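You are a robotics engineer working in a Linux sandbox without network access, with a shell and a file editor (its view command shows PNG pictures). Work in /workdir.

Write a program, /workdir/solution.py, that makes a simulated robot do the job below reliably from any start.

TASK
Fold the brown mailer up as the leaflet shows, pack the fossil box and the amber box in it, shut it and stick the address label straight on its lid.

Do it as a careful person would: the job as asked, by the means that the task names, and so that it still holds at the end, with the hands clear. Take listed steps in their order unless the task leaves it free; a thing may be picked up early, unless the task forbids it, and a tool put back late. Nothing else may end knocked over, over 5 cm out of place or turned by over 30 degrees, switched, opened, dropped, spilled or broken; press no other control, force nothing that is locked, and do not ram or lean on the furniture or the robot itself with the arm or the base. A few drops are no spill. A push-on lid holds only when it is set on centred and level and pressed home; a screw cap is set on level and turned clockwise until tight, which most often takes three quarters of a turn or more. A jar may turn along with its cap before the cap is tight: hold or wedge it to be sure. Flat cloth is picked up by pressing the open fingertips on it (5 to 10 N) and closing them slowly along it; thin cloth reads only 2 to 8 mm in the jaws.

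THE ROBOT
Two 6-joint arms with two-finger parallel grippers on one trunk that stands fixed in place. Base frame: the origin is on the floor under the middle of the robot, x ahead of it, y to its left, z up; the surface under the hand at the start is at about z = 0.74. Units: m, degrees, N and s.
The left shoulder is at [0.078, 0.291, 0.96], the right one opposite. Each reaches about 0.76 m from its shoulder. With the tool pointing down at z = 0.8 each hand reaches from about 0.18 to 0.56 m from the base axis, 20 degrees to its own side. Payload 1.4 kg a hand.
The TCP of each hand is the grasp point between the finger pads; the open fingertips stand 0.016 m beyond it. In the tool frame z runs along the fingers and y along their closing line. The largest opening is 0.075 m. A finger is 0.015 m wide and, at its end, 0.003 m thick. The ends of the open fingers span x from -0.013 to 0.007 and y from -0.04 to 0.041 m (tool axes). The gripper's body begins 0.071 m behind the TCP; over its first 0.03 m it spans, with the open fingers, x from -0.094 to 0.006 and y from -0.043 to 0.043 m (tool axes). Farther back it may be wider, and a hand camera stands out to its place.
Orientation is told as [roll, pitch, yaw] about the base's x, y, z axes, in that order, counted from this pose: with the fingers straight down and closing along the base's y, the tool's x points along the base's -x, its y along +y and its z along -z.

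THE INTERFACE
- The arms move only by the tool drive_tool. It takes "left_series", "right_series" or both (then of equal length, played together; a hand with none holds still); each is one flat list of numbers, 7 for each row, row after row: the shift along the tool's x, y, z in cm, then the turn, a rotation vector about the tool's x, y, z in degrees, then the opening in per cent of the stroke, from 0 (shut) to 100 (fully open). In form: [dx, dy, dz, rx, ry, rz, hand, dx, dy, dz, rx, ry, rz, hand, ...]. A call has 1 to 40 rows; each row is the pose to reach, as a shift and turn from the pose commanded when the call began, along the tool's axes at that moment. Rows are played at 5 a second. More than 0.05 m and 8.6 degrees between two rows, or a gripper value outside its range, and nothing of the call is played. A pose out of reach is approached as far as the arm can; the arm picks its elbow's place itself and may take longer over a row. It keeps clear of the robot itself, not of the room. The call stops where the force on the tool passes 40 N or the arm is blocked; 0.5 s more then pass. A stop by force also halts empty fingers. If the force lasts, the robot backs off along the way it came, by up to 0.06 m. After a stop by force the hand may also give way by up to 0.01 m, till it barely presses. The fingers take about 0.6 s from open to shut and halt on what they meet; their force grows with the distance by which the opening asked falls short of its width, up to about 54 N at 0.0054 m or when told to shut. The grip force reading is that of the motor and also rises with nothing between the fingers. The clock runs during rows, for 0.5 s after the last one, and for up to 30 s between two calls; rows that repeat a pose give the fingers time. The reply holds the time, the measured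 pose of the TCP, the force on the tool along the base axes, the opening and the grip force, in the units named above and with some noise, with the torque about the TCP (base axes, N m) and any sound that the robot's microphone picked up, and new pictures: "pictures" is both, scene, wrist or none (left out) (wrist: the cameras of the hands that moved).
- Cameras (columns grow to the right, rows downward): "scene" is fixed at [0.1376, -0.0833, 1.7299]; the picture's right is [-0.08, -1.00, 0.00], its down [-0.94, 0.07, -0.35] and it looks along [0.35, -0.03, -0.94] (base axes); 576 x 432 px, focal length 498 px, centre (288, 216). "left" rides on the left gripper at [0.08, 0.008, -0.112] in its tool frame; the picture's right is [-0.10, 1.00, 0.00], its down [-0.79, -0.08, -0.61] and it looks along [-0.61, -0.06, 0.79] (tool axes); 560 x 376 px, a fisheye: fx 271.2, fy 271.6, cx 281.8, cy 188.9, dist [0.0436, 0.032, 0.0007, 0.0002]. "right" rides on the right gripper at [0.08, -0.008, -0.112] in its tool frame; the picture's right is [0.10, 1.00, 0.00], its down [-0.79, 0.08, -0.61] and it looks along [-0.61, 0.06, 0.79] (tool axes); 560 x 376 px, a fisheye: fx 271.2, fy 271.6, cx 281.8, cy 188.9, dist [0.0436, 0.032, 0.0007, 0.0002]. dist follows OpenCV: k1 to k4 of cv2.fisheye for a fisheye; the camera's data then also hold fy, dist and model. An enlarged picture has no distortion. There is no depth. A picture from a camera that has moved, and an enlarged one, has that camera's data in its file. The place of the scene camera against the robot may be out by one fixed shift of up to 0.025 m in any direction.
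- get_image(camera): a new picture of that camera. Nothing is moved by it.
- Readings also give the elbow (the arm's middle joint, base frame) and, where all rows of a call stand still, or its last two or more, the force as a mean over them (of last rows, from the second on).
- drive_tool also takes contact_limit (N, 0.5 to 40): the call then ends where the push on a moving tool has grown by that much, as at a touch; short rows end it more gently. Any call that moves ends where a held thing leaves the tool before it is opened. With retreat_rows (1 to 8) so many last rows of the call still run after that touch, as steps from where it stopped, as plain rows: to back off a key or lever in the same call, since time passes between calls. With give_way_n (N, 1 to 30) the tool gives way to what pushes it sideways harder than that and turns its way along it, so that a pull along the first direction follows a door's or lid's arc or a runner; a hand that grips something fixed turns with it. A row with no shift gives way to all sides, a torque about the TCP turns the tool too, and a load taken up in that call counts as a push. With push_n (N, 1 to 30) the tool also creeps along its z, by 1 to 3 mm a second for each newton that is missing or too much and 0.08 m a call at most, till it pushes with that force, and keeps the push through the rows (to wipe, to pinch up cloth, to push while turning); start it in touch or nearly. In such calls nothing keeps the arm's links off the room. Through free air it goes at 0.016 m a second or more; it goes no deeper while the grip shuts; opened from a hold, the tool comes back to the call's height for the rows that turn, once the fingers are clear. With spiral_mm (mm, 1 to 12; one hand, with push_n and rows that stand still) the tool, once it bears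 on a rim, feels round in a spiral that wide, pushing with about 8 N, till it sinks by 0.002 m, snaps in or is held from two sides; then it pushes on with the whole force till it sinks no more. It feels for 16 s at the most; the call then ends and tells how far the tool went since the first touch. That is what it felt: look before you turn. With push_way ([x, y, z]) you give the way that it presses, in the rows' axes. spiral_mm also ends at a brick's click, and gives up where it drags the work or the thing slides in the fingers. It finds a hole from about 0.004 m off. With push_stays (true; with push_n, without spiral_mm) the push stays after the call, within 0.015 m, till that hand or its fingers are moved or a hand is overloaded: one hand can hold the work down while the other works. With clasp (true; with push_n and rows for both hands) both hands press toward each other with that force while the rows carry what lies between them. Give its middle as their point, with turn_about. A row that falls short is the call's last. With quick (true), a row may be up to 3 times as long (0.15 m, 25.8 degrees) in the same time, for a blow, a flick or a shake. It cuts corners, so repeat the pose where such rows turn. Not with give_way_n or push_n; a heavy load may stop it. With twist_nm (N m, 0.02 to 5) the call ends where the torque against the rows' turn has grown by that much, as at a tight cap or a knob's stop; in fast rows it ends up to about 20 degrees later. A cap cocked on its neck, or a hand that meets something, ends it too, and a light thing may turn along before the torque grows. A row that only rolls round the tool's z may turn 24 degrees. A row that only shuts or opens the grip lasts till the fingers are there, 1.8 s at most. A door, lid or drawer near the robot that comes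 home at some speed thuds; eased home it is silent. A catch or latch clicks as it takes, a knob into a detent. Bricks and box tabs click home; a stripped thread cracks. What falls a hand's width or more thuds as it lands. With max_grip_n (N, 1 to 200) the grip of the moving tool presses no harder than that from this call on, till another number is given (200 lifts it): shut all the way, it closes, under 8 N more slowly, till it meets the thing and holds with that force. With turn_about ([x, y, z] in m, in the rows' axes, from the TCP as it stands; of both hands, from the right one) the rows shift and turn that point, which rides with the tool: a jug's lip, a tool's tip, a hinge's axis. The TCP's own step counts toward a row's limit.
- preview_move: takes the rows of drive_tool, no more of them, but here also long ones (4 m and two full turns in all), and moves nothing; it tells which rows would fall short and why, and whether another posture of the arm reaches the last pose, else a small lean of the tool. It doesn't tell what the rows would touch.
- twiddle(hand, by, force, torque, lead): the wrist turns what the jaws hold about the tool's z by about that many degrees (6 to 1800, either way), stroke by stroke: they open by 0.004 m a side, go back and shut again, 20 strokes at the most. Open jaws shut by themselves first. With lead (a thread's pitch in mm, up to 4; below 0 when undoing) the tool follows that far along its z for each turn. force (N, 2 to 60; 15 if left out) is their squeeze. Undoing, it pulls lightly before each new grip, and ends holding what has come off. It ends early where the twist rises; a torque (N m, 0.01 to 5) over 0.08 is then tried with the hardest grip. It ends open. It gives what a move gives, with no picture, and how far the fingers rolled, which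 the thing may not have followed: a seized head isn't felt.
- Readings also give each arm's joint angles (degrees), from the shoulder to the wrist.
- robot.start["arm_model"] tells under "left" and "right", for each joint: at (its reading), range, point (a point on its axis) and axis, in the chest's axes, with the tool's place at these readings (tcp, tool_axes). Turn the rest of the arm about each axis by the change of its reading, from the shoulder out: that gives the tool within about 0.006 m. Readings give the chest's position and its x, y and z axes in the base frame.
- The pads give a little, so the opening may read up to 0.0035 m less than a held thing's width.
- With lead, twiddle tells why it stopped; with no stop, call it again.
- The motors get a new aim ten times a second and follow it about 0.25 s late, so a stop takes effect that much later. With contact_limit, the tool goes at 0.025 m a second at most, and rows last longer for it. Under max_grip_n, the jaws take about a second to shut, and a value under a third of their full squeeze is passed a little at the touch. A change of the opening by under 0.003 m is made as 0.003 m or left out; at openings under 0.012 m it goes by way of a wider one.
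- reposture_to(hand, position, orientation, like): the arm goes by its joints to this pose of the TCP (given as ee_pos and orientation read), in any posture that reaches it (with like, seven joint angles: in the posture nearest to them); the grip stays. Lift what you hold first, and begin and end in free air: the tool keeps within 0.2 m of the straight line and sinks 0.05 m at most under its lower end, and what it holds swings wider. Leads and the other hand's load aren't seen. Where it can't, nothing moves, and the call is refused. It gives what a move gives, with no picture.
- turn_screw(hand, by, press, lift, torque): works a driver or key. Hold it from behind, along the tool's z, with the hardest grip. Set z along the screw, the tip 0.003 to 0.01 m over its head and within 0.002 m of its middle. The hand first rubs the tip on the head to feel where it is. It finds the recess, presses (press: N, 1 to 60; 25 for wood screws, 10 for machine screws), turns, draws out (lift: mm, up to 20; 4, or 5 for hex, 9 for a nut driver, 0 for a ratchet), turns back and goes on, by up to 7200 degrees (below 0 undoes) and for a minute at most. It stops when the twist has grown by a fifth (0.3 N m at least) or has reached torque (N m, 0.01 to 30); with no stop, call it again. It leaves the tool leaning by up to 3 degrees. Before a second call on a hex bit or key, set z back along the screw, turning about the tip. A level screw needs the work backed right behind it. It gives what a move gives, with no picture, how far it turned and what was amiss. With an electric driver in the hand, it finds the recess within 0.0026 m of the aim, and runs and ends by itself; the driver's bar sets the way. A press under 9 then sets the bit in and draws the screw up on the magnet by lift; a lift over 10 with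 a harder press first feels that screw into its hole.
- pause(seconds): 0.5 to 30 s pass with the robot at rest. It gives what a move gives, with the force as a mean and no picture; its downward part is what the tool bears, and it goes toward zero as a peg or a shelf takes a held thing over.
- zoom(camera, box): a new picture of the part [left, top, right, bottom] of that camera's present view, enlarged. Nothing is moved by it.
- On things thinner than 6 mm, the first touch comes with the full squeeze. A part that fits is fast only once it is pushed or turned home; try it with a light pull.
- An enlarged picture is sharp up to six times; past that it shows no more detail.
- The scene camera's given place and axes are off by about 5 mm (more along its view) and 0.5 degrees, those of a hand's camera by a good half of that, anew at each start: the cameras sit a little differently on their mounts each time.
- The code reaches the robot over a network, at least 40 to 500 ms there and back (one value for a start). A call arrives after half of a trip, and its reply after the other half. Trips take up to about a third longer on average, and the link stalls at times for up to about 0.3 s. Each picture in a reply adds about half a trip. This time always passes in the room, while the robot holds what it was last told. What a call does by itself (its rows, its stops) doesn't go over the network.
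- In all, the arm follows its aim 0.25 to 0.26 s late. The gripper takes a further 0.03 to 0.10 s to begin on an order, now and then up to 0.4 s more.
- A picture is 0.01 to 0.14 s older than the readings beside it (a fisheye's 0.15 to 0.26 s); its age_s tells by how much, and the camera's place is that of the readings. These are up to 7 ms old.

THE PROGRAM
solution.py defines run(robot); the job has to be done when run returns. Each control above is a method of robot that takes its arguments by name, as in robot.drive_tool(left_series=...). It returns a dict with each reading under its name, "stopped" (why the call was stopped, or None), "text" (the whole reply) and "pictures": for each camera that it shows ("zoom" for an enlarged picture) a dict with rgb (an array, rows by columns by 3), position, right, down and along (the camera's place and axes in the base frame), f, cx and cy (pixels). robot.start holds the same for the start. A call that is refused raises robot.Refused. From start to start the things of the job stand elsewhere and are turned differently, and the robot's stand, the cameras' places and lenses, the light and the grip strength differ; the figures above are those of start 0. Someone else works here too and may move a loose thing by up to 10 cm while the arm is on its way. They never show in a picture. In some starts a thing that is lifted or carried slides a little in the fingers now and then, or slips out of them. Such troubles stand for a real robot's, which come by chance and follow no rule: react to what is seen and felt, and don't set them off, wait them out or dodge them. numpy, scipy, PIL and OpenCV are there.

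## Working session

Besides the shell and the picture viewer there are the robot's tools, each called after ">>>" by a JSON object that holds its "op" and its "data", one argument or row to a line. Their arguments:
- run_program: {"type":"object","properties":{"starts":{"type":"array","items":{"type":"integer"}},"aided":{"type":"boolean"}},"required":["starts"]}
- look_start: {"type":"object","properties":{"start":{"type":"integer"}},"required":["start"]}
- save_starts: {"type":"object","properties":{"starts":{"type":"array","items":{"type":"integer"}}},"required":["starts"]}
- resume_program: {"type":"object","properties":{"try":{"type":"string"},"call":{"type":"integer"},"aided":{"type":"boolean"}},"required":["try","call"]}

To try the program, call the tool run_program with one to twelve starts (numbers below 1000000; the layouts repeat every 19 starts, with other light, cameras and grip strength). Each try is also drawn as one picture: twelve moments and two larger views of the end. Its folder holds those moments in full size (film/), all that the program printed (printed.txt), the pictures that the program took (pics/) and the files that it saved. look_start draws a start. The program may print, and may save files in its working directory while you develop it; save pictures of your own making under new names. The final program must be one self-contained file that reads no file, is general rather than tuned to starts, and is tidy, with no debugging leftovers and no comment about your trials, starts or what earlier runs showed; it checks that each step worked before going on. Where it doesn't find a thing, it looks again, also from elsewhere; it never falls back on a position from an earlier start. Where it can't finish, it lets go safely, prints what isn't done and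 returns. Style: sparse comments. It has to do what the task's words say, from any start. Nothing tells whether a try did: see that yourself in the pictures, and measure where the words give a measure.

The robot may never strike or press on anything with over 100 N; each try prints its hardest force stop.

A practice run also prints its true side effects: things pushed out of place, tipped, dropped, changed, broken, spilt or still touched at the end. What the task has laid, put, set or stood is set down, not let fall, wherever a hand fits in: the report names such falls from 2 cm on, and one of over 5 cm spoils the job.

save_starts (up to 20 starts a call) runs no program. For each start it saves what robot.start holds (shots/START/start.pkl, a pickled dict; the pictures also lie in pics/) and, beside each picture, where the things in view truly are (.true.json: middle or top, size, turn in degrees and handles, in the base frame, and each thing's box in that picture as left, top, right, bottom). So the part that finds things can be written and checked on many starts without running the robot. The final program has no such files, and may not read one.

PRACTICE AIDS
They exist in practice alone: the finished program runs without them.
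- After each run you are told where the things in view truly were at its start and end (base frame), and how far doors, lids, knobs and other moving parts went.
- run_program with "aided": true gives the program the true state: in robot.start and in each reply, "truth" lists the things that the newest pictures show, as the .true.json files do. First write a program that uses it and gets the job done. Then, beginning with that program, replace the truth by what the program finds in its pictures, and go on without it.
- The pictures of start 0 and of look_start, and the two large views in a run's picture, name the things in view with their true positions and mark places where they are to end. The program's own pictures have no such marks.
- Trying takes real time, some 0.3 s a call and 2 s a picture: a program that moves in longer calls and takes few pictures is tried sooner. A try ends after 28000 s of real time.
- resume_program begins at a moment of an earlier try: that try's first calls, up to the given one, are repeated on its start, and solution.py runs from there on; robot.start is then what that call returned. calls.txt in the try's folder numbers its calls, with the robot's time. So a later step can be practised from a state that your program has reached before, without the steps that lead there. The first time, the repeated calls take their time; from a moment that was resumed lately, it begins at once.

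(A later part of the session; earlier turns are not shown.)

```bash
cd /workdir && cat vis.py
```

```text
import numpy as np, cv2
from scipy.spatial.transform import Rotation as Rot
rad=np.radians
def Rv(v): return Rot.from_rotvec(v).as_matrix()
def rv(R): return Rot.from_matrix(R).as_rotvec()
def Rz(a): return Rv([0,0,rad(a)])
def unit(v): return v/np.linalg.norm(v,axis=-1,keepdims=True)
def frame(R=np.eye(3),p=(0,0,0)):
    T=np.eye(4);T[:3,:3]=R;T[:3,3]=p;return T
def app(T,P): return np.asarray(P,float)@T[:3,:3].T+T[:3,3]
inv=np.linalg.inv;norm=np.linalg.norm
CARD=2.8
def _panels():
    def sym(h): return h+[(x,-y) for x,y in h[::-1]]
    notch=[(-112.6+10*np.sin(a),10*np.cos(a)) for a in rad([0,30,60,85])]
    ear=[(56,82.4),(56.4,128.4),(60,132.2),(94.8,132.2),(108.5,107),(110.2,82.4)]
    wing=[(115.5,74.7),(116.5,82),(120,90),(126,98),(135,106.5),(146,114.5),(158.8,122.2),(192.4,122.2),(208.5,74.7)]
    P={'base':(None,0,0,sym([(-54,85.6),(54,85.6)])),
       'front':('base',0,-54,sym([(-54,82.4),(-112.6,82.4)]+notch)),
       'back':('base',0,54,sym([(54,82.4),(112.9,82.4)])),
       'lid':('back',0,112.9,sym([(112.9,74.7),(216,74.7)])),
       'tuck':('lid',0,216,sym([(216,69.3),(250,69.3),(258,66.5),(265,60),(268.4,50)]))}
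    for s,k in((1,'L'),(-1,'R')):
        m=lambda pts,sx=1:[(sx*x,s*y) for x,y in pts]
        tab=lambda c:[(c+9.5,207.2),(c+8,209.8),(c-8,209.8),(c-9.5,207.2)]
        P['earF'+k]=('front',1,s*82.4,m(ear,-1));P['earB'+k]=('back',1,s*82.4,m(ear))
        P['wing'+k]=('lid',1,s*74.7,m(wing))
        P['outer'+k]=('base',1,s*85.6,m([(-54,85.6),(-55,90),(-55,144.7),(55,144.7),(55,90),(54,85.6)]))
        P['top'+k]=('outer'+k,1,s*144.7,m([(-51,144.7),(51,144.7),(51,151.5),(-51,151.5)]))
        P['inner'+k]=('top'+k,1,s*151.5,m([(-51,151.5),(51,151.5),(48,207.2)]+tab(28)+tab(-28)+[(-48,207.2)]))
    return P
PANELS=_panels(); NAMES=list(PANELS)
SLOTS=[[(x+a*11.1,y+b*2.15) for a,b in((-1,-1),(1,-1),(1,1),(-1,1))] for x in(-28.2,28.2) for y in(-78.7,78.7)]
MAP=np.full((1700,1800),-1,np.int16)
def _cell(P): return (np.asarray(P)[...,:2]+[130,225])*4
for i,n in enumerate(NAMES): cv2.fillPoly(MAP,[np.round((_cell(PANELS[n][3])[:,::-1]-.5)*16).astype('i4')],i,shift=4)
for sl in SLOTS: cv2.fillPoly(MAP,[np.round((_cell(sl)[:,::-1]-.5)*16).astype('i4')],-1,shift=4)
def panel_at(P):
    c=np.clip(np.nan_to_num(_cell(P)),0,[1699,1799]).astype(int); return MAP[c[...,0],c[...,1]]
def fold(ang):
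    T={}
    for n,(par,ax,at,_) in PANELS.items():
        if par is None: T[n]=np.eye(4);continue
        a=rad(ang.get(n,0))*np.sign(at); c,s=np.cos(a),np.sin(a)
        R=np.eye(3);R[ax,ax]=R[2,2]=c;R[2,ax]=s;R[ax,2]=-s
        p=np.array([0,0,CARD/2]);p[ax]=at
        T[n]=T[par]@frame(R,p-R@p)
    return T
def _edges(step=5):
    E=[]
    for i,poly in [(i,PANELS[n][3]) for i,n in enumerate(NAMES)]+[(0,s) for s in SLOTS]:
        poly=np.array(poly,float)
        for a,b in zip(poly,np.roll(poly,-1,0)):
            L=np.linalg.norm(b-a);k=int(round(L/step))
            for t in(np.arange(k)+.5)/max(k,1):
                p=a+(b-a)*t;d=(b-a)/L;n=np.array([d[1],-d[0]])
                if panel_at(p+n*.8)==i:n=-n
                E.append([i,*p,*n,panel_at(p+n*.8),panel_at(p+n*3.2)])
    return np.array(E)
EDGES=_edges()
def cast(T,eye,dirs,skip=None):
    best=np.full(dirs.shape[:-1],np.inf);who=np.full(best.shape,-1)
    for i,n in enumerate(NAMES):
        Ti=inv(T[n]);o=app(Ti,eye);d=dirs@Ti[:3,:3].T
        t=(CARD/2-o[2])/np.where(abs(d[...,2])<1e-9,1e-9,d[...,2])
        ok=(t>0)&(t<best)&(panel_at(o+t[...,None]*d)==i)
        if skip is not None: ok&=skip!=i
        best=np.where(ok,t,best);who[ok]=i
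    return best,who
class Cam:
    def __init__(s,c):
        U,_,V=np.linalg.svd(np.c_[c['right'],c['down'],c['along']])
        s.T=frame(U@V,np.array(c['position'])*1000);s.rgb=c['rgb'];s.raw=c
        s.f=np.array([c['f'],c.get('fy',c['f'])]);s.c=np.array([c['cx'],c['cy']])-.5
        s.k=c.get('dist') if c.get('model')=='fisheye' else None
        L=np.log(cv2.GaussianBlur(s.rgb.astype('f4'),(0,0),.7)+4)
        s.feat=np.dstack([L[...,0]-L[...,2],L.mean(2),L[...,0]-L[...,1]])
    def px(s,P):
        xy=P[...,:2];z=P[...,2:]
        if s.k is None: return s.c+s.f*xy/np.maximum(z,1e-3)
        r=np.linalg.norm(xy,axis=-1,keepdims=True)+1e-9;t=np.arctan2(r,z);u=t*t;k=s.k
        return s.c+s.f*xy/r*t*(1+u*(k[0]+u*(k[1]+u*(k[2]+u*k[3]))))
    def ray(s,uv):
        m=(np.asarray(uv,float)-s.c)/s.f
        if s.k is None: return unit(np.concatenate([m,np.ones_like(m[...,:1])],-1))
        r=np.linalg.norm(m,axis=-1,keepdims=True)+1e-9;t=r.copy();k=s.k
        for _ in range(8):u=t*t;t=r/(1+u*(k[0]+u*(k[1]+u*(k[2]+u*k[3]))))
        return np.concatenate([m/r*np.sin(t),np.cos(t)],-1)
    def sample(s,uv,img=None):
        uv=np.clip(uv,-1e4,1e4).astype('f4')
        return cv2.remap(s.feat if img is None else img,uv[...,0],uv[...,1],cv2.INTER_LINEAR,borderMode=cv2.BORDER_REPLICATE)
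    def inside(s,uv,m=2):
        h,w=s.rgb.shape[:2];return (uv[...,0]>m)&(uv[...,0]<w-1-m)&(uv[...,1]>m)&(uv[...,1]<h-1-m)
def twist(x): return frame(Rv(x[3:6]/200),x[:3])
def dot(a,b): return (a*b).sum(-1,keepdims=True)
HINGES=NAMES[1:]
PARENT=[-1]+[NAMES.index(PANELS[n][0]) for n in HINGES]
def _line(i): return [i]+_line(PARENT[i]) if i>0 else []
OWNER=EDGES[:,0].astype(int)
CARRIED=np.array([[j in _line(i) for j in range(1,len(NAMES))] for i in OWNER])
CREASE=np.array([i if k>=0 and PARENT[i]==k else k if k>0 and PARENT[k]==i else 0 for i,k in EDGES[:,[0,5]].astype(int)])
class Outline:
    """The mailer's visible edges in one picture; y = camera twist (6) and crease angles."""
    def __init__(s,cam,C0,y,use=True):
        C=twist(y)@C0;eye=inv(C)[:3,3];T=fold(dict(zip(HINGES,y[6:])));TT=np.array([T[n] for n in NAMES]);A=TT[OWNER];up=A[:,:3,2]
        P=A[:,:3,0]*EDGES[:,1:2]+A[:,:3,1]*EDGES[:,2:3]+up*CARD/2+A[:,:3,3];n=A[:,:3,0]*EDGES[:,3:4]+A[:,:3,1]*EDGES[:,4:5]
        view=unit(eye-P);facing=np.sign(dot(view,up));bend=np.clip(np.r_[0,y[6:]][CREASE],0,110)[:,None]
        hollow=(bend>20)&(facing>0);side=np.where((dot(view,n)>0)&~hollow,-facing,facing)
        P=P+CARD/2*(side*up-hollow*n*np.tan(rad(bend/2)));t=np.cross(n,up);out=np.cross(t,view)
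        ok=use&(norm(out,axis=1)>.3)&cam.inside(cam.px(app(C,P)),6)&(app(C,P)[:,2]>20)&((CREASE==0)|(bend[:,0]>20))
        out=unit(out)*np.sign(dot(out,n+side*up*~hollow));i=np.flatnonzero(ok);dist=norm(P[i]-eye,axis=1)
        depth,who=cast(T,eye,np.stack([P[i],P[i]+out[i]*2.5])-eye,np.stack([OWNER[i],0*i-1]))
        level=(abs(dot(TT[who[1],:3,2],up[i]))[:,0]>.9)&((depth[1]-1)*dist<15)
        keep=(depth[0]>1-3/dist)&((who[1]<0)|~level);i=i[keep];s.on_card=who[1][keep]>=0;s.i=i;s.cam=cam
        Pc=app(C,P[i]);s.uv=cam.px(Pc);s.t=unit(cam.px(app(C,P[i]+t[i]*.5))-s.uv);s.n=s.t[:,::-1]*[1,-1]
        s.n*=np.sign(dot(cam.px(app(C,P[i]+out[i]*.5))-s.uv,s.n));s.P=P[i];s.Pc=Pc;s.C=C;s.T=T
    def jacobian(s):
        G=np.hstack([dot(s.cam.px(s.Pc+e*.01)-s.uv,s.n)/.01 for e in np.eye(3)]);cols=[]
        for name in HINGES:
            _,ax,at,_=PANELS[name];pivot=np.array([0,0,CARD/2]);pivot[ax]=at
            axis=s.T[name][:3,1-ax]*np.sign(at)*(2*ax-1)*rad(1)
            cols.append(dot(G@s.C[:3,:3],np.cross(axis,s.P-app(s.T[name],pivot))))
        return np.hstack([G,np.cross(s.Pc,G)/200,np.hstack(cols)*CARRIED[s.i]])
    def match(s,w):
        """Offset of the best edge within w pixels, its strength, and what lies just inside the model's edge."""
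        d=np.arange(-w-3,w+3.1,.5);line=s.uv[:,None]+s.n[:,None]*d[:,None]
        f=np.mean([s.cam.sample(line+s.t[:,None]*a) for a in(-2,0,2)],0);tint,light=f[...,0],f[...,1]
        card=abs(tint-s.cam.card)<.13;step=lambda v:(v[:,4:]-v[:,:-4])[:,4:-4]
        g=np.where(s.on_card[:,None],abs(step(light))*card[:,12:]/.1,step(tint)/.05)*card[:,:-12];d=d[6:-6]
        k=(np.minimum(g,1+g/4)*np.exp(-.5*(d/w)**2)).argmax(1);r=np.arange(len(k));m=np.clip(k,1,len(d)-2)
        a,b,c=g[r,m-1],g[r,m],g[r,m+1]
        return d[m]+.5*np.clip(.5*(a-c)/np.minimum(a-2*b+c,-1e-6),-1,1),b*(k==m),tint[:,0]-s.cam.card
    def score(s,w):
        if len(s.i)==0:return 0
        off,g,inner=s.match(w);hit=np.clip(2*g-.6,0,1)*np.exp(-.5*(off/w)**2)
        return (np.where(s.on_card,.6*hit-.2,1.4*hit-.4)*(inner>-.2)-(inner>.13)*.6).sum()
def refine(cam,C0,y,y0,W0,widths,use=True):
    for w in widths:
        o=Outline(cam,C0,y,use)
        if len(o.i)<10:return y,0*W0,0
        off,g,_=o.match(w);J=o.jacobian()[g>.5];off=off[g>.5];dy=0*y;sg=max(.5,w/5)
        for _ in range(4):
            r=J@dy-off;W=1/(1+(r/sg)**2)**2/(3*sg)**2;H=J.T@(J*W[:,None])
            dy=dy-np.linalg.solve(H+W0,J.T@(W*r)+W0@(y+dy-y0))
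        y=y+dy
    return y,H,int((abs(r)<1).sum())
def fit_mailer(cam,C0,y0,S):
    W0=inv(S);sd=np.sqrt(np.diag(S));cost=lambda y:(y-y0)@W0@(y-y0)/2
    o=Outline(cam,C0,y0)
    if len(o.i)<10:return y0,0*W0,0
    inner=cam.sample((o.uv-o.n*12)[None])[0,:,0];inner=inner[inner>.2]
    if len(inner)<10:return y0,0*W0,0
    cam.card=np.percentile(inner,35)
    firm=~(CARRIED&(sd[6:]>4)).any(1);J=o.jacobian()[:,:6];spread=np.median(np.sqrt(dot(J@S[:6,:6],J)))
    e,V=np.linalg.eigh(S[:6,:6])
    starts=[y0]+[y0+np.r_[V[:,i]*e[i]**.5*k,0*sd[6:]] for i in(-1,-2,-3) for k in(-1.3,1.3) if spread>6]
    widths=[w for w in(36,25,17,11,7,4,3) if w<max(8,3.5*spread)]
    y=max((refine(cam,C0,y,y0,W0,widths,firm)[0] for y in starts),key=lambda y:Outline(cam,C0,y,firm).score(2)-cost(y))
    for j in np.flatnonzero(sd[6:]>4):
        reach=abs(Outline(cam,C0,y).jacobian()[:,6+j]);step=np.clip(5/max(np.percentile(reach,97),.1),1,3)
        tries=[y+np.eye(len(y))[6+j]*(a-y[6+j]) for a in np.arange(max(-8,y0[6+j]-3*sd[6+j]),min(175,y0[6+j]+3*sd[6+j]),step)]
        y=max(tries,key=lambda y:Outline(cam,C0,y).score(4)-cost(y))
    return refine(cam,C0,y,y0,W0,(7,5,3,2,2))
def draw(cam,C0,y,sc=2):
    im=cv2.resize(cam.rgb[:,:,::-1],None,fx=sc,fy=sc,interpolation=cv2.INTER_CUBIC);o=Outline(cam,C0,y);off,g,_=o.match(2)
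    for u,k,hit in zip(o.uv,o.on_card,(g>.5)&(abs(off)<1.5)):
        cv2.circle(im,tuple(np.round((u+.5)*sc-.5).astype(int)),2 if hit else 1,((255,255,0),(0,255,0))[int(k)] if hit else(0,0,255),-1)
    return im
def densify(P,step):
    P=np.asarray(P,float);d=np.r_[0,np.cumsum(np.linalg.norm(np.diff(P,axis=0),axis=1))]
    return np.array([np.interp(np.arange(0,d[-1],step),d,c) for c in P.T]).T
FINGER_OUTLINE=densify([(-22.5,0,-1),(-17.2,0,5.6),(-13.6,0,9.8),(-9,0,14.4),(-6,0,16.2),(2.5,0,16.4),(4,1.2,16),(4,2.1,15.5),(4,5.7,-4)],1)
def camera_place(cam,mount,width):
    rows,rhs=[],[]
    for side in(-1,1):
        at=lambda P:cam.px(app(inv(mount),(np.array(P)+[0,width/2,0])*[1,side,1]))
        uv=at(FINGER_OUTLINE);t=unit(np.gradient(uv,axis=0));n=np.c_[t[:,1],-t[:,0]]*side;shift=np.zeros(2)
        for reach,step in((50,2),(3,.25)):
            g=np.arange(-reach,reach+.1,step);S=shift+np.stack(np.meshgrid(g,g),-1).reshape(-1,1,2)
            d=cam.sample(uv+S+n*step/2+n)[...,0]-cam.sample(uv+S-n*step/2-n)[...,0]
            score=np.tanh(d/.3).mean(1);shift=S[score.argmax(),0]
        d=mount[:3,:3]@cam.ray(at([4,1.2,16])+shift);A=np.eye(3)-np.outer(d,d)
        rows.append(A);rhs.append(A@[4,side*(width/2+1.2),16])
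    A,y=np.vstack(rows),np.concatenate(rhs);o=np.linalg.lstsq(A,y,rcond=None)[0]
    return o,np.abs(A@o-y).max(),score.max()
```

```bash
cd /workdir && cat core.py
```

```text
import pickle
DUMP=True
np.set_printoptions(precision=1,suppress=True,linewidth=200)
norm=np.linalg.norm
UP=np.array([0,0,1.])
R0=np.diag([-1.,1,-1])
def Rx(a): return Rv([rad(a),0,0])
def Ry(a): return Rv([0,rad(a),0])
def ori(yaw,pitch=0,roll=0): return Rz(yaw)@Rx(roll)@Ry(-pitch)@R0
JI=[0,1,3,4,5,6]
STIFF=np.array([80,80,80,10,10,10.])
FLEX=rad([.06,.05,.07,.5,.3,.2]);PLAY=rad([-.19,-.05,-.05,0,-.1,-.1]);QMID=np.array([0,.7,1.5,.7,1.57,0])
class Kin:
    def __init__(s,m):
        chest=np.array([0,0,960.])
        s.at=rad(m['at'])[JI]; s.lim=rad(m['range'])[JI]
        s.pt=np.array(m['point'])[JI]*1000+chest; s.ax=unit(np.array(m['axis'])[JI])
        U,_,V=np.linalg.svd(np.array(m['tool_axes']).T); s.T=frame(U@V,np.array(m['tcp'])*1000+chest)
    def fk(s,q):
        R=np.eye(3);t=np.zeros(3);P=[];A=[]
        for pt,ax,Ri in zip(s.pt,s.ax,Rv(s.ax*(q-s.at)[:,None])):
            P.append(R@pt+t);A.append(R@ax);t=t+R@(pt-Ri@pt);R=R@Ri
        return frame(R,t)@s.T,np.array(P),np.array(A)
    def ik(s,T,q):
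        q=q.copy()
        for it in range(60):
            T0,P,A=s.fk(q);J=np.vstack([np.cross(A,T0[:3,3]-P).T,A.T*200])
            e=np.r_[T[:3,3]-T0[:3,3],rv(T[:3,:3]@T0[:3,:3].T)*200]
            if np.abs(e).max()<.01:break
            d=np.linalg.solve(J.T@J+10*np.eye(6),J.T@e); q=np.clip(q+d*min(1,.4/np.abs(d).max()),*s.lim.T);q[2]=max(q[2],.3)
        return q,norm(e)<.5 and np.minimum(q-s.lim[:,0],s.lim[:,1]-q).min()>.02 and q[2]>rad(32)
    def loads(s,q,p,F):
        T,P,A=s.fk(q);g=np.zeros(6)
        for m,c,k in((1.2,(P[1]+P[2])/2,2),(1,(P[2]+P[3])/2,3),(.45,P[3]*.3+P[4]*.7,4),(.4,P[5],5),(.7,app(T,[-40,0,-90]),6)):
            g[:k]-=np.cross(A[:k],c-P[:k])[:,2]*m*.0098
        return g,np.cross(A,p-P)@F/1000
def tipoff(g,side): return np.array([-2,side*g/2,16.])
class P:
    def __init__(s,p,R,g=0,side=0,F=(0,0,0)): s.p=np.array(p,float);s.R=R;s.g=g;s.side=side;s.F=np.array(F,float)
    def T(s): return frame(s.R,s.p-s.R@tipoff(s.g,s.side))
    def moved(s,M): return P(app(M,s.p),M[:3,:3]@s.R,s.g,s.side,M[:3,:3]@s.F)
    def on(s,side): return P(app(s.T(),tipoff(s.g,side)),s.R,s.g,side,s.F)
    def to(s,o,t): return P(s.p+(o.p-s.p)*t,s.R@Rv(rv(s.R.T@o.R)*t),s.g+(o.g-s.g)*t,o.side,s.F+(o.F-s.F)*t)
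    def but(s,d=0,**k): return P(**{'p':s.p+d,'R':s.R,'g':s.g,'side':s.side,'F':s.F,**k})
    def having(s,**ang): s.ang=ang;return s
ARM_SIGMA=np.r_[rad([1.8]*6),rad([.8]*6),FLEX*.7,rad([.2,.15,.15,.25,.2,.2]),[.7]*3,[1.]*3]
class Arm:
    def __init__(s,h,r,x):
        s.h=h;s.K=Kin(r['arm_model'][h]);s.x=x;s.dir=np.zeros(6);s.goal=P([0,0,0],R0);s.read(r)
        s.cmd=s.Tr;s.tau=np.zeros(6);s.qt=s.q;s.q_look=s.q;s.here();s.lag=np.tile(rad([.28,.85,.65,.55,.45,.45]),(2,1))
        s.mount=inv(s.Tr)@Cam(r['pictures'][h]).T;s.mount[:3,3]=[80,8 if h=='left' else -8,-112]
    def read(s,r):
        h=s.h;s.Tr=frame(Rot.from_euler('xyz',r[h+'_orientation'],degrees=True).as_matrix()@R0,np.array(r[h+'_ee_pos'])*1000)
        s.w=r[h+'_gripper_width']*1000;s.q=s.K.ik(s.Tr,rad(r[h+'_joint angles'])[JI])[0];s.F=np.array(r[h+'_force'])
    def slip(s,q):
        g,t=s.K.loads(q,s.goal.p,s.goal.F);B=np.hstack([np.diag(v) for v in(np.ones(6),q-QMID,g-t,np.ones(6))])
        return B@s.x[:24]+FLEX*(g-t)+PLAY*s.dir,B,t
    def pose(s): return s.K.fk(s.q+s.slip(s.q)[0])
    def here(s):
        T=s.pose()[0];w=s.goal;g=w.g if w.p.any() else min(s.w,75);s.qt=s.q+s.slip(s.q)[0]
        s.goal=P(app(T,tipoff(g,w.side)),T[:3,:3],g,w.side,w.F)
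    def force(s):
        T,Pt,A=s.pose();p=app(T,tipoff(s.goal.g,s.goal.side));J=np.cross(A,p-Pt)
        return s.goal.F+np.linalg.solve(J.T@(J/STIFF[:,None])/1000,s.goal.p-p)
    def camera(s):
        T,Pt,A=s.pose();tip=frame(p=[0,0,16]);C=T@tip@twist(s.x[24:])@inv(tip)@s.mount;R=T[:3,:3]
        return C,np.c_[screws(A,Pt,C)@s.slip(s.q)[1],shifts(R.T,C),screws(R.T,app(T,[0,0,16]),C)/200]
    def aim(s,w):
        q,ok=s.K.ik(w.T(),s.qt);s.goal=w;t=s.slip(q)[2]
        s.dir=np.clip(s.dir+(q-s.qt+.15*(t-s.tau)/STIFF)/rad(.1),-1,1);s.qt=q;s.tau=t
        d,_,t=s.slip(q-s.slip(q)[0]);s.qd=q-d
        return s.K.fk(s.qd+s.dir*np.where(s.dir>0,*s.lag)+t/STIFF)[0],ok
def screws(A,Pt,C): return np.vstack([(np.cross(A,C[:3,3]-Pt)@C[:3,:3]).T,(A@C[:3,:3]).T*200])
def shifts(A,C): return np.vstack([(A@C[:3,:3]).T,np.zeros((3,len(A)))])
TRUE_NAMES={'front wall':'front','back wall':'back','lid':'lid','tuck flap':'tuck',**{f'{a} {b}':c+a[0].upper() for a in('left','right') for b,c in(('front ear','earF'),('back ear','earB'),('lid wing','wing'),('outer wall','outer'),('wall top','top'),('inner wall','inner'))}}
class B:
    def __init__(s,robot):
        s.r=robot; s.last=robot.start; s.log=open('log.txt','w')
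        s.x=np.zeros(85);s.P=np.diag(np.r_[1,1,rad(.5),[14]*3,[1.7]*3,ARM_SIGMA,ARM_SIGMA,[.3]*16]**2)
        s.A={h:Arm(h,s.last,s.x[k:k+30]) for h,k in(('left',9),('right',39))}
        s.sc=Cam(s.last['pictures']['scene']); s.T={}; s.truth(s.last); s.locate()
    def locate(s): m=s.T['brown mailer']; s.x[:3]=m['centre'][0]*1000,m['centre'][1]*1000,rad(m['yaw']+90)
    @property
    def M(s): return frame(Rv(UP*s.x[2]),[*s.x[:2],740])
    def p(s,*a): print(*a,file=s.log,flush=True)
    def truth(s,r):
        t=r.get('truth',[]); t=t['things'] if isinstance(t,dict) else t
        s.now={x['name']:x for x in t}; s.T.update(s.now)
    def angles(s):
        m=s.now.get('brown mailer',{})
        s.p('   t',s.last['clock'],m.get('centre'),m.get('yaw',-90)+90,m.get('tilt'),' '.join(f"{TRUE_NAMES.get(k[13:],k[13:])}={x['now']:.0f}" for k,x in sorted(s.now.items()) if abs(x.get('now',0))>.9))
    def zoom(s,Pt=(0,0,30),w=200):
        u=s.sc.px(app(inv(s.sc.T)@s.M,Pt)); u=np.clip(u,[w/2,w*3/8],[576-w/2,432-w*3/8])
        r=s.r.zoom(camera='scene',box=[float(u[0]-w/2),float(u[1]-w*3/8),float(u[0]+w/2),float(u[1]+w*3/8)]); s.truth(r); s.angles(); return r
    def measure(s):
        s.survey()
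    def pic(s,c):
        r=s.r.get_image(camera=c); s.truth(r); s.angles(); return r
    def tip(s,h): a=s.A[h]; return app(inv(s.M)@a.pose()[0],tipoff(a.w,a.goal.side))
    def tips(s,h):
        a=s.A[h];c=Cam(s.r.zoom(camera=h,box=[175,70,390,285])['pictures']['zoom'])
        a.mount[:3,3],e,sc=camera_place(c,a.mount,a.w);s.p('mount',h,a.mount[:3,3],round(e,2),sc)
    @property
    def ang(s): return dict(zip(HINGES,s.x[69:]))
    def expect(s,sd,**ang):
        for name,a in ang.items():k=69+HINGES.index(name);s.x[k]=a;s.P[k]=0;s.P[:,k]=0;s.P[k,k]=sd**2
    def fit(s,c,C,J,tag):
        J[:6,:2]=shifts(np.eye(3)[:2],C);J[:6,2:3]=screws(UP[None],s.M[:3,3],C);J[6:,69:]=np.eye(16)
        S=J@s.P@J.T+np.diag([.1]*6+[.25]*16);C0=inv(C)@s.M;y0=np.r_[np.zeros(6),s.x[69:]]
        y,H,n=fit_mailer(c,C0,y0,S)
        if DUMP:pickle.dump((c.raw,C0,y0,S,y,s.truths()),open(f'fit_{s.r.n:03d}.pkl','wb'))
        if n<15:s.p('look failed',tag);return
        G=s.P@J.T@inv(S);s.x+=G@(y-y0);s.P-=G@(S-inv(H+inv(S)))@G.T
        t=s.truths();m=s.now.get('brown mailer')
        s.p('look',tag,s.r.n,'n',n,'M',s.x[:2],np.degrees(s.x[2:3]),m and(m['centre'][:2],m['yaw']+90),' '.join(f"{k}={a:.0f}"+(f'({t[k]:.0f})' if k in t else '') for k,a in s.ang.items() if max(abs(a),abs(t.get(k,0)))>2.5))
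    def truths(s): return {TRUE_NAMES[k[13:]]:x['now'] for k,x in s.now.items() if k[13:] in TRUE_NAMES and 'now' in x}
    def look(s,h,quiet=False):
        a=s.A[h];k=9+30*(h=='right');r=s.r.get_image(camera=h);s.truth(r);old=app(s.M,s.tip(h));old=s.tip(h)
        C,Ja=a.camera();J=np.zeros((22,85));J[:6,k:k+30]=-Ja;s.fit(Cam(r['pictures'][h]),C,J,h)
        s.p('    moved',s.tip(h)-old)
    def survey(s,w=260):
        u=np.clip(s.sc.px(app(inv(s.sc.T@twist(s.x[3:9]))@s.M,(40,0,30))),[w/2,w*3/8],[576-w/2,432-w*3/8])
        r=s.r.zoom(camera='scene',box=[float(v) for v in(*(u-[w/2,w*3/8]),*(u+[w/2,w*3/8]))]);s.truth(r);c=Cam(r['pictures']['zoom'])
        fix=inv(c.T)@s.sc.T;C=s.sc.T@twist(s.x[3:9])@inv(fix);J=np.zeros((22,85))
        J[:6,3:9]=-np.hstack([shifts(s.sc.T[:3,:3].T,C),screws(s.sc.T[:3,:3].T,s.sc.T[:3,3],C)/200]);s.fit(c,C,J,'scene')
    def go(s,step=30,hold=0,left=None,right=None,tag='',free=False,quiet=False,**kw):
        T={h:[w.moved(s.M) for w in(t if isinstance(t,list) else [t])] for h,t in(('left',left),('right',right)) if t is not None}
        rows={h:[] for h in T}; cur={h:s.A[h].goal for h in T};q0={h:s.A[h].qt for h in T};K=len(next(iter(T.values())))
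        for k in range(K):
            n=1
            for h in T:
                w=T[h][k];c=cur[h]=cur[h].on(w.side)
                n=max(n,norm(w.p-c.p)/step,np.degrees(norm(rv(c.R.T@w.R)))/5.5,norm(w.F-c.F)/2.5,norm(w.T()[:3,3]-c.T()[:3,3])/32)
            n=int(np.ceil(n));ts=np.r_[1:n,[n-.35,n-.1] if k==K-1 and step>10 else [],n]/n
            for h in T: rows[h]+=[cur[h].to(T[h][k],t) for t in ts]; cur[h]=T[h][k]
        for h in T:
            rows[h]+=rows[h][-1:]*hold;A=s.A[h];k=27+30*(h=='right')
            d=np.exp(-norm(A.K.ik(rows[h][-1].T(),A.qt)[0]-A.qt)/.3)
            s.x[k:k+6]*=d;s.P[k:k+6]*=d;s.P[:,k:k+6]*=d;s.P[k:k+6,k:k+6]+=np.diag(ARM_SIGMA[18:24]**2)*(1-d*d)
        for i in range(0,len(rows[h]),40):
            a={}
            for h in T:
                A=s.A[h];C=inv(A.cmd);L=a[h+'_series']=[]
                for w in rows[h][i:i+40]:
                    A.cmd,ok=A.aim(w);D=C@A.cmd
                    if not ok:raise RuntimeError(('IK',h,tag,w.moved(inv(s.M)).p,np.degrees(A.qt)))
                    L+=[float(x) for x in(*D[:3,3]/10,*np.degrees(rv(D[:3,:3])),np.clip(w.g/.75,0,100))]
            s.last=s.r.drive_tool(**a,**kw)
            for A in s.A.values():A.read(s.last)
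            ex=[l for l in s.last['text'].split('\n') if not l.startswith(('left_','right_','clock','chest','left joints','right joints','truth','stops so far'))]
            if ex: s.p('   TEXT',str(ex)[:300])
            if s.last['stopped'] or 'out of reach' in s.last['text']:
                for h in T:s.p('STOP',h,s.tip(h),'want',s.A[h].goal.moved(inv(s.M)).p,s.last[h+'_force'],s.last[h+'_moment'],s.last[h+'_joint angles'],s.last[h+'_elbow'])
                raise RuntimeError(str(ex))
        for h in T:
            A=s.A[h];Mi=inv(s.M);w=A.goal.moved(Mi)
            if free:
                for i,sg in enumerate((1,-1)):A.lag[i]+=np.where(A.dir==sg,(A.qd-A.q)*sg*free,0)
            if not quiet:s.p(tag,h[0],'t',s.last['clock'],'want',w.p,'err',s.tip(h)-w.p,'rot',np.degrees(Mi[:3,:3]@rv(A.pose()[0][:3,:3]@A.goal.R.T)),'F',Mi[:3,:3]@A.force(),'w',round(A.w,1))
        if 'pictures' in kw: s.truth(s.last); s.angles()
        return s.last
    def force(s,h): return s.M[:3,:3].T@s.A[h].force()
    def track(s,h,path,extra=(0,0,0),cap=6,gain=.8,quiet=False,**kw):
        extra=np.array(extra,float)
        for w in path:
            u=w.F/max(norm(w.F),1e-6);extra=extra-u*(u@extra);extra*=min(1,cap/max(norm(extra),1e-6))
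            s.go(**{h:w.but(F=w.F+extra)},step=8,quiet=True,**kw)
            extra=extra+gain*(s.force(h)-w.F-extra)
            if not quiet:s.p('   ',w.p,'err',s.tip(h)-w.p,'F',s.force(h))
        return extra
```

```bash
cd /workdir && cat exp.py; cat dev.py; cat tmp/run.py
```

```text
HAND={1:'left',-1:'right'}
def calibrate(b,poses,quiet=True,tips=False):
    for X,Y,Z,*o in poses:
        b.go(left=W(1,[X,Y,Z],o,75),right=W(-1,[X,Y,Z],o,75),free=.5,quiet=True)
        for h in b.A:
            if tips:b.tips(h)
            b.look(h,quiet)
        tips=False
def start(robot,quiet=True):
    b=B(robot);calibrate(b,[(0,130,100,-40,5,0),(60,150,60,-10,15,-20)],quiet,True)
    return b
FINE=[(20,190,50,0,0,-10),(-20,120,50,-80,35,0),(-90,140,70,-90,10,0),(-50,150,90,-40,0,0),(-60,140,80,50,0,0),(40,130,70,0,40,-10),(40,130,60,0,0,0)]
def slide(b,x,y,yaw,press=6,o=(-90,8,0),pt=(-10,150)):
    M0=b.M
    both=lambda f,**k:b.go(left=f(1),right=f(-1),quiet=True,**k)
    both(lambda s:[W(s,[*pt,50],o),W(s,[*pt,15],o)]);both(lambda s:W(s,[*pt,2],o,F=[0,0,-press]),step=4)
    tips=lambda:np.array([app(b.M,b.tip(h)) for h in b.A])
    t0=tips();local=app(inv(M0),t0);x0=b.x[:3].copy();goal=np.array([x,y,rad(yaw)])
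    n=int(max(norm(goal[:2]-x0[:2])/25,abs(goal[2]-x0[2])*110/25))+1;F={h:np.zeros(3) for h in b.A}
    for t in np.r_[1:n+1,n,n]/n:
        b.x[:3]=x0+(goal-x0)*t
        b.go(**{h:W(s,[*local[i,:2]*[1,s],2],o).but(F=F[h]-UP*press) for i,(s,h) in enumerate(HAND.items())},step=8,quiet=True)
        for h in F:F[h]=np.clip(b.force(h)*[1,1,0],-5,5)*.9
    t1=tips();ang=lambda t:np.arctan2(*(t[0]-t[1])[1::-1])
    b.x[2]=x0[2]+ang(t1)-ang(t0);b.x[:2]=(t1.mean(0)-Rv(UP*b.x[2])@local.mean(0))[:2]
    for a in b.A.values():a.here()
    both(lambda s:[now(b,s).but(F=-UP*press),now(b,s).but(UP*40,F=(0,0,0))])
    b.P[:3,:3]+=np.diag([3,3,rad(1.5)])**2
def W(s,p,o,g=0,side=0,F=(0,0,0)):
    m=np.array([1,s,1]);return P(m*p,ori(s*o[0],o[1],s*o[2]),g,s*side,m*F)
def mv(b,s,w,**k): return b.go(**{HAND[s]:w},**{'quiet':True,**k})
def now(b,s): return b.A[HAND[s]].goal.moved(inv(b.M))
def rise(b,s,z=90):
    w=now(b,s).but(F=(0,0,0));mv(b,s,[w.but([0,0,4]),w.but([0,0,max(5,z-w.p[2])])])
def hold(b,s,p,o=(-90,30,0),F=20,g=70,side=(0,0)):
    mv(b,s,[W(s,[*p,90],o,g),W(s,[*p,20],o,g)]);mv(b,s,W(s,[*p,5],o,g),step=6);mv(b,s,W(s,[*p,3],o,g,F=[*side,-F]))
def relocate(b,*a):
    b.zoom(*a);b.locate();b.P[:3]=0;b.P[:,:3]=0;b.P[:3,:3]=np.diag([.3,.3,rad(.3)])**2
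def park(b,*S):
    S=S or(1,-1)
    for s in S:rise(b,s,110)
    b.go(**{HAND[s]:W(s,(-30,230,130),(-30,10,0),30) for s in S},quiet=True)
def named(s,ang): return {(k[:-1]+'R' if s<0 and k[-1]=='L' else k):v for k,v in ang.items()}
STEPS=[]
def table(*rows):
    T=np.array(rows,float);return lambda a:[np.interp(a,T[:,0],c) for c in T.T[1:]]
class Flap:
    def __init__(s,b,sg,panel,point,normal,hinge,M,yaw,give={},fixed='base',pre={}):
        vars(s).update(b=b,s=sg,panel=panel,p=np.array([*point,1.4]),n=np.array([*normal,0.]),hinge=hinge,M=M,yaw=yaw,give=give,fixed=fixed,pre=pre)
        s.way=-np.sign(s.n@Rz(yaw)[:,1]);s.g=30;s.off=np.zeros(3);s.rest=0;s.most=14
    def load(s,a): return np.clip((a-s.rest)/(s.most-s.rest),0,1)
    def bent(s,a,c=.43): s.most=a;s.rest=c*(a-10)
    def angles(s,a): return {s.hinge:a,**{k:s.pre.get(k,0)+v*s.load(a) for k,v in s.give.items()}}
    def spot(s,a,inset=0):
        T=fold(s.angles(a));T=inv(T[s.fixed])@T[s.panel]
        return app(T,s.p-inset*s.n)+s.off,T[:3,:3]@s.n,T[:3,2]
    def lever(s,a,inset):
        A=s.angles(a);pts=[app(inv(T[s.fixed])@T[s.panel],s.p-inset*s.n) for T in(fold(A),fold({**A,s.hinge:a+1}))]
        return (pts[1]-pts[0])/rad(1)
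    def force(s,a,inset,F,along): v=s.lever(a,inset);return F+along*(s.M*s.load(a)-F@v)/(along@v)
    def w(s,p,lean=10,pitch=0,F=(0,0,0)): return W(s.s,p,(s.yaw,pitch,s.way*lean),s.g,-s.way,np.array(F))
    def at(s,a,inset=0,N=0,lean=10,pitch=0,load=1):
        p,u,t=s.spot(a,inset)
        return s.w(p,lean,pitch,s.force(a,inset,-N*u,t)*load+.2*N*UP).having(**named(s.s,s.angles(a)) if s.fixed=='base' else {})
    def tip(s): return s.b.tip(HAND[s.s])*[1,s.s,1]
    def go(s,w,**k): mv(s.b,s.s,w,**k)
    def flick(s,N,top,pitch=12,gap=9,lean=8):
        e=s.p*[1,1,0];p=e+s.n*gap;w=lambda p,F=(0,0,0):s.w(p,lean,pitch,F)
        s.go([w(p+UP*90-s.n*50),w(p+UP*30)]);s.go(w(p+UP*12),step=4,free=1);s.go(w(p-UP*2),step=3)
        s.go([w(e-UP*2,-s.n*2),w(e-UP*2,-s.n*2-UP*3),w(e-UP*2,-s.n*N-UP*2)],step=2,quiet=False)
        s.off=(s.tip()-s.p)*[1,1,0]
        s.go([s.at(0,0,N,lean,pitch).but(UP*2)]+[s.at(a,0,N,lean,pitch) for a in(7,14,top)],step=24,quiet=False,pictures='wrist')
        s.bent(top);back=s.rest+.2*(top-s.rest)
        s.go([s.at(back,0,2,lean,pitch),s.at(back,-14,0,lean,pitch,0)],step=14);s.off*=0;s.measure()
    def measure(s):
        s.b.measure();s.rest=s.b.ang.get(next(iter(named(s.s,{s.hinge:0}))),0);s.most=max(14,s.rest/.45+10)
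    def height(s): return s.spot(s.rest)[0][2]-1.4
    def edge(s,a,N,tilt,h):
        flat=unit(s.n*[1,1,0]);lean,pitch=tilt(a)[:2];v=s.lever(a,0)
        up=rad(np.clip(lean-18*(s.g==0)+14,0,90-np.degrees(np.arctan2(-v@flat,v[2]))));d=UP*np.sin(up)-flat*np.cos(up)
        F=d*max(N,s.M*s.load(a)/(d@v))
        w=s.w(s.spot(a)[0]-UP*h-flat*(h*np.tan(rad(lean))-(s.g==0)*(3+.3*h)),lean,pitch,F)
        return w.having(**named(s.s,s.angles(a))) if s.fixed=='base' else w
    def under(s,N,tilt,top,h=14,step=7):
        e=s.spot(s.rest)[0];h0=min(h,e[2]-1);flat=unit(s.n*[1,1,0]);a0=s.rest
        s.go(s.w(e+flat*12+UP*12,*tilt(a0)[:2]));s.go(s.w(e+flat*12-UP*h0,*tilt(a0)[:2]),step=6)
        s.go([s.edge(a0,N*.6,tilt,h0),s.edge(a0,N,tilt,h0)],step=4)
        s.go([s.edge(a,N,tilt,np.interp(a,[a0,top],[h0,h])) for a in a0+(top-a0)*np.array([.08,.2,.4,.6,.8,1])],step=step,quiet=False,pictures='wrist')
    def let_down(s,tilt,top,c=.45):
        s.bent(top,c);s.go([s.edge(a,.3,tilt,14) for a in np.linspace(top,s.rest,4)[1:]],step=14);s.go(now(s.b,s.s).but(s.n*16,F=(0,0,0)))
        s.b.ang.update(named(s.s,{s.hinge:s.rest}))
    def push(s,groups,tilt,step=7):
        extra=np.zeros(3);h=HAND[s.s]
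        for G in groups:
            ws=[s.at(a,*tilt(a)[2:],0,*tilt(a)[:2]) for a in G]
            s.go([w.but(F=w.F+extra).having(**w.ang) for w in ws],step=step,quiet=False,pictures='wrist')
            extra=.7*(s.b.force(h)-ws[-1].F)*[1,1,0]
    def release(s,tilt,top):
        s.bent(top,.62);rest=named(s.s,{s.hinge:s.rest})
        s.go([s.at(a,*tilt(a)[2:],0,*tilt(a)[:2]) for a in np.linspace(top,s.rest,5)[1:]]+[s.at(s.rest-12,i,0,*tilt(s.rest)[:2]).having(**rest) for i in(14,-25)],step=14)
def wing(b,s,hinge,**k): return Flap(b,s,'wingL',(200.5,98.4),(.947,.321),hinge,320,-64,**k)
def crease_back(b,s):
    hold(b,-s,(0,-5),(-90,30,0),15,30,(3,-1))
    f=wing(b,s,'back',give={'lid':13,'wingL':10});tilt=table((0,18,15),(50,15,35))
    for _ in range(3):
        if f.height()<8:f.flick(4,32)
    f.under(1.5,tilt,58,step=14);f.let_down(tilt,58);rise(b,-s,50);f.measure()
def crease_front(b,s):
    hold(b,-s,(-68,-8),(-90,10,0),15,0,(2,-1))
    f=wing(b,s,'front',give={'back':22,'lid':8,'wingL':5},fixed='front',pre=dict(b.ang));f.yaw=-75;tilt=table((0,12,20),(45,12,35))
    f.under(1,tilt,45,step=14);b.r.pause(seconds=5);b.zoom();f.let_down(tilt,45,.55);rise(b,-s,80);b.measure()
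def raise_back(b,s):
    hold(b,-s,(-10,177),(0,0,0),22,50)
    f=wing(b,s,'back',give={'lid':13,'wingL':10});f.measure();f.yaw=-85;f.g=0
    tilt=table((20,18,25,14),(55,18,43,14),(85,15,45,14),(100,15,45,42),(135,0,40,42))
    f.under(1.5,tilt,65,step=14);f.give={'lid':9,'wingL':5}
    f.push([(80,88),(100,112),(124,134)],tilt,step=10);b.r.pause(seconds=30);b.pic(HAND[s]);f.release(tilt,135)
def turn_ear(b,s,ear,wall,tilt,r,h,top,wait=5):
    name=named(s,{ear:0}).popitem()[0];X=np.sign(PANELS[ear][3][0][0])*(54+h);parent=PANELS[ear][0]
    def at(a,M=100,off=0):
        T=fold({parent:wall(a),ear:a})[ear]
        return W(s,app(T,[X,82.4+r,-3-off]),tilt(a),F=T[:3,2]*M/r).having(**{parent:wall(a),name:a})
    first=at(0,0,10);mv(b,s,[first.but([0,s*25,150]),first.but([0,s*25,30]),first],step=20)
    mv(b,s,[at(0,0),at(14)]+[at(a) for a in np.linspace(14,top,8)[1:]],step=7,quiet=False,pictures='wrist');b.r.pause(seconds=wait);rest=.6*(top-10)
    mv(b,s,[at(a,M) for a,M in zip(np.linspace(top,rest,4)[1:],(60,30,0))]+[at(rest,0,10)],step=12)
    w=now(b,s);mv(b,s,[w.but([-10,s*25,40]),w.but([-25,s*50,100])]);b.measure()
def back_ear(b,s):
    turn_ear(b,s,'earBL',lambda a:np.interp(a,[0,14,60,125],[80,88,86,78]),table((0,15,12,-45),(45,15,15,-45),(90,0,42,-40)),42,22,125,20)
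def front_ear(b,s):turn_ear(b,s,'earFL',lambda a:87,lambda a:(-90,38,0),38,28,130,10)
def grip_pose(s,z=3,F=0,pitch=30): return W(s,(-54,58,z),(-90,pitch,0),F=(0,0,-F))
def raise_front(b,s):
    hold(b,-s,(-2,50),(-90,38,0),20,60,(-3,0))
    f=Flap(b,s,'front',(-112.6,56),(-1,0),'front',320,-90);f.measure();tilt=table((15,25,25),(55,22,35),(86,0,35))
    f.go(f.w(f.p+[-10,0,90],15,25));f.under(2,tilt,86,18)
    w=grip_pose(s,9,0,36).but(F=(5.5,0,0));mv(b,s,[w.but([0,0,31],g=6),w.but(g=6,F=(5.5,0,-3))],step=8,quiet=False,pictures='wrist')
    mv(b,s,grip_pose(s,9,3,36),hold=3,quiet=False,pictures='wrist');b.ang['front']=87
    v=now(b,-s).but(F=(0,0,0));mv(b,-s,[v.but([0,0,5]),v.but([0,-s*60,70]),v.but([0,-s*140,110])]);park(b,-s);mv(b,s,grip_pose(s,3,20),hold=10,quiet=False);b.measure()
def carry(b,s,x,y,yaw,press=20):
    w=now(b,s).but(F=-UP*2);mv(b,s,w);b.x[:3]=x,y,rad(yaw);mv(b,s,w,step=15);mv(b,s,w.but(F=-UP*press),quiet=False);relocate(b)
def U(a): return np.array([0,np.cos(rad(a)),np.sin(rad(a))])
def roll(b,s,pitch=27):
    f=Flap(b,s,'innerL',(0,207.2),(0,1),'topL',80,5,give={'outerL':10,'innerL':14})
    for _ in range(3):
        if f.height()<8:f.flick(3,45,8)
    f.g=0;f.yaw=0;f.under(1,table((15,25,10),(55,25,pitch)),55,20)
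    def at(al,ph,r,lean,g=None,Mo=190,Mt=80):
        top=min(ph-10,100);hinge=np.array([-5,85.6,1.4]);corner=hinge+59.1*U(al)
        p=corner+6.8*U(al+top)+(r-6.8)*U(al+ph)+2.5*U(al+ph-90)
        F=np.r_[0,np.linalg.solve([np.cross(UP[::-1],p-c)[1:] for c in(hinge,corner)],[Mo,Mt])]
        if g is None:g=(87.2-p[1])/np.cos(rad(lean));F=np.array([0,-4,-2.])
        return W(s,p,(0,pitch,-lean),g,-1,F).having(**named(s,{'outerL':al,'topL':top,'innerL':ph-top}))
    for G in([(10,68,40,25,0,130),(10,68,24,25,0,150)],[(20,60,24,28,0),(40,57,24,32,15)],[(60,55,24,33,30),(78,55,24,33,40),(88,60,25,33,40)],[(86,80,26,33,38,170),(86,97,28,33,38,170)],
             [(88,112,30,28),(90,130,32,20)],[(90,145,34,14),(90,160,36,8)],[(90,175,36,0)]):
        mv(b,s,[at(*k) for k in G],step=7,quiet=False,pictures='wrist');b.zoom()
    w=at(90,180,36,0).on(0).but(F=(0,0,0));mv(b,s,w.but(g=0),hold=3,quiet=False,pictures='wrist')
    w=w.but(g=25);mv(b,s,[w,w.but([0,0,1]),w.but([-25,0,60])],step=10);park(b,s);b.measure()
# development harness (not part of the final program)
import pickle,base64,traceback
class Counted:
    def __init__(s,r,n=0): s.r_=r;s.n=n;s.start=r.start;s.Refused=r.Refused
    def __getattr__(s,k):
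        def f(**a):
            out=getattr(s.r_,k)(**a);s.n+=1;return out
        return f
def save(b,tag):
    if DRY:return
    d={k:v for k,v in vars(b).items() if k not in('r','log','A','sc','last')}
    d['A']={h:{k:(vars(v) if k=='goal' else v) for k,v in vars(a).items() if k!='K'} for h,a in b.A.items()}
    d['K']={h:vars(a.K) for h,a in b.A.items()};d['sc']={k:v for k,v in vars(b.sc).items() if k not in('rgb','feat')}
    d['calls']=b.r.n;pickle.dump(d,open(f'ck_{tag}.pkl','wb'));b.p('CHECKPOINT',tag,'call',b.r.n)
def restore(robot):
    d=pickle.loads(base64.b64decode(CK));mk=lambda c,v:(lambda o:(vars(o).update(v),o)[1])(c.__new__(c))
    b=mk(B,d);b.r=robot;b.log=open('log.txt','w');b.last=robot.start;robot.n=d.get('calls',81);b.sc=mk(Cam,d['sc'])
    b.A={h:mk(Arm,v) for h,v in d['A'].items()}
    for h,k in(('left',9),('right',39)):a=b.A[h];a.K=mk(Kin,d['K'][h]);a.goal=mk(P,a.goal);a.x=b.x[k:k+30]
    return b
DRY=False
def run(robot):
    try:main(Counted(robot))
    except Exception as e:print([(f.name,f.lineno) for f in traceback.extract_tb(e.__traceback__)][1:],repr(e)[:300])
def main(robot):
    b=restore(robot);s=-1
    f=Flap(b,s,'front',(-112.6,56),(-1,0),'front',320,-90);f.measure();f.go(f.w(f.p+[-10,0,90],15,25))
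    for z in(27,20,14,8,2):
        f.go(f.w([-123,56,z],25,25),step=6,quiet=False);b.p(b.last['right_force'],b.last['right_joint angles'],b.last['right_elbow'],b.last['right_ee_pos'])
```

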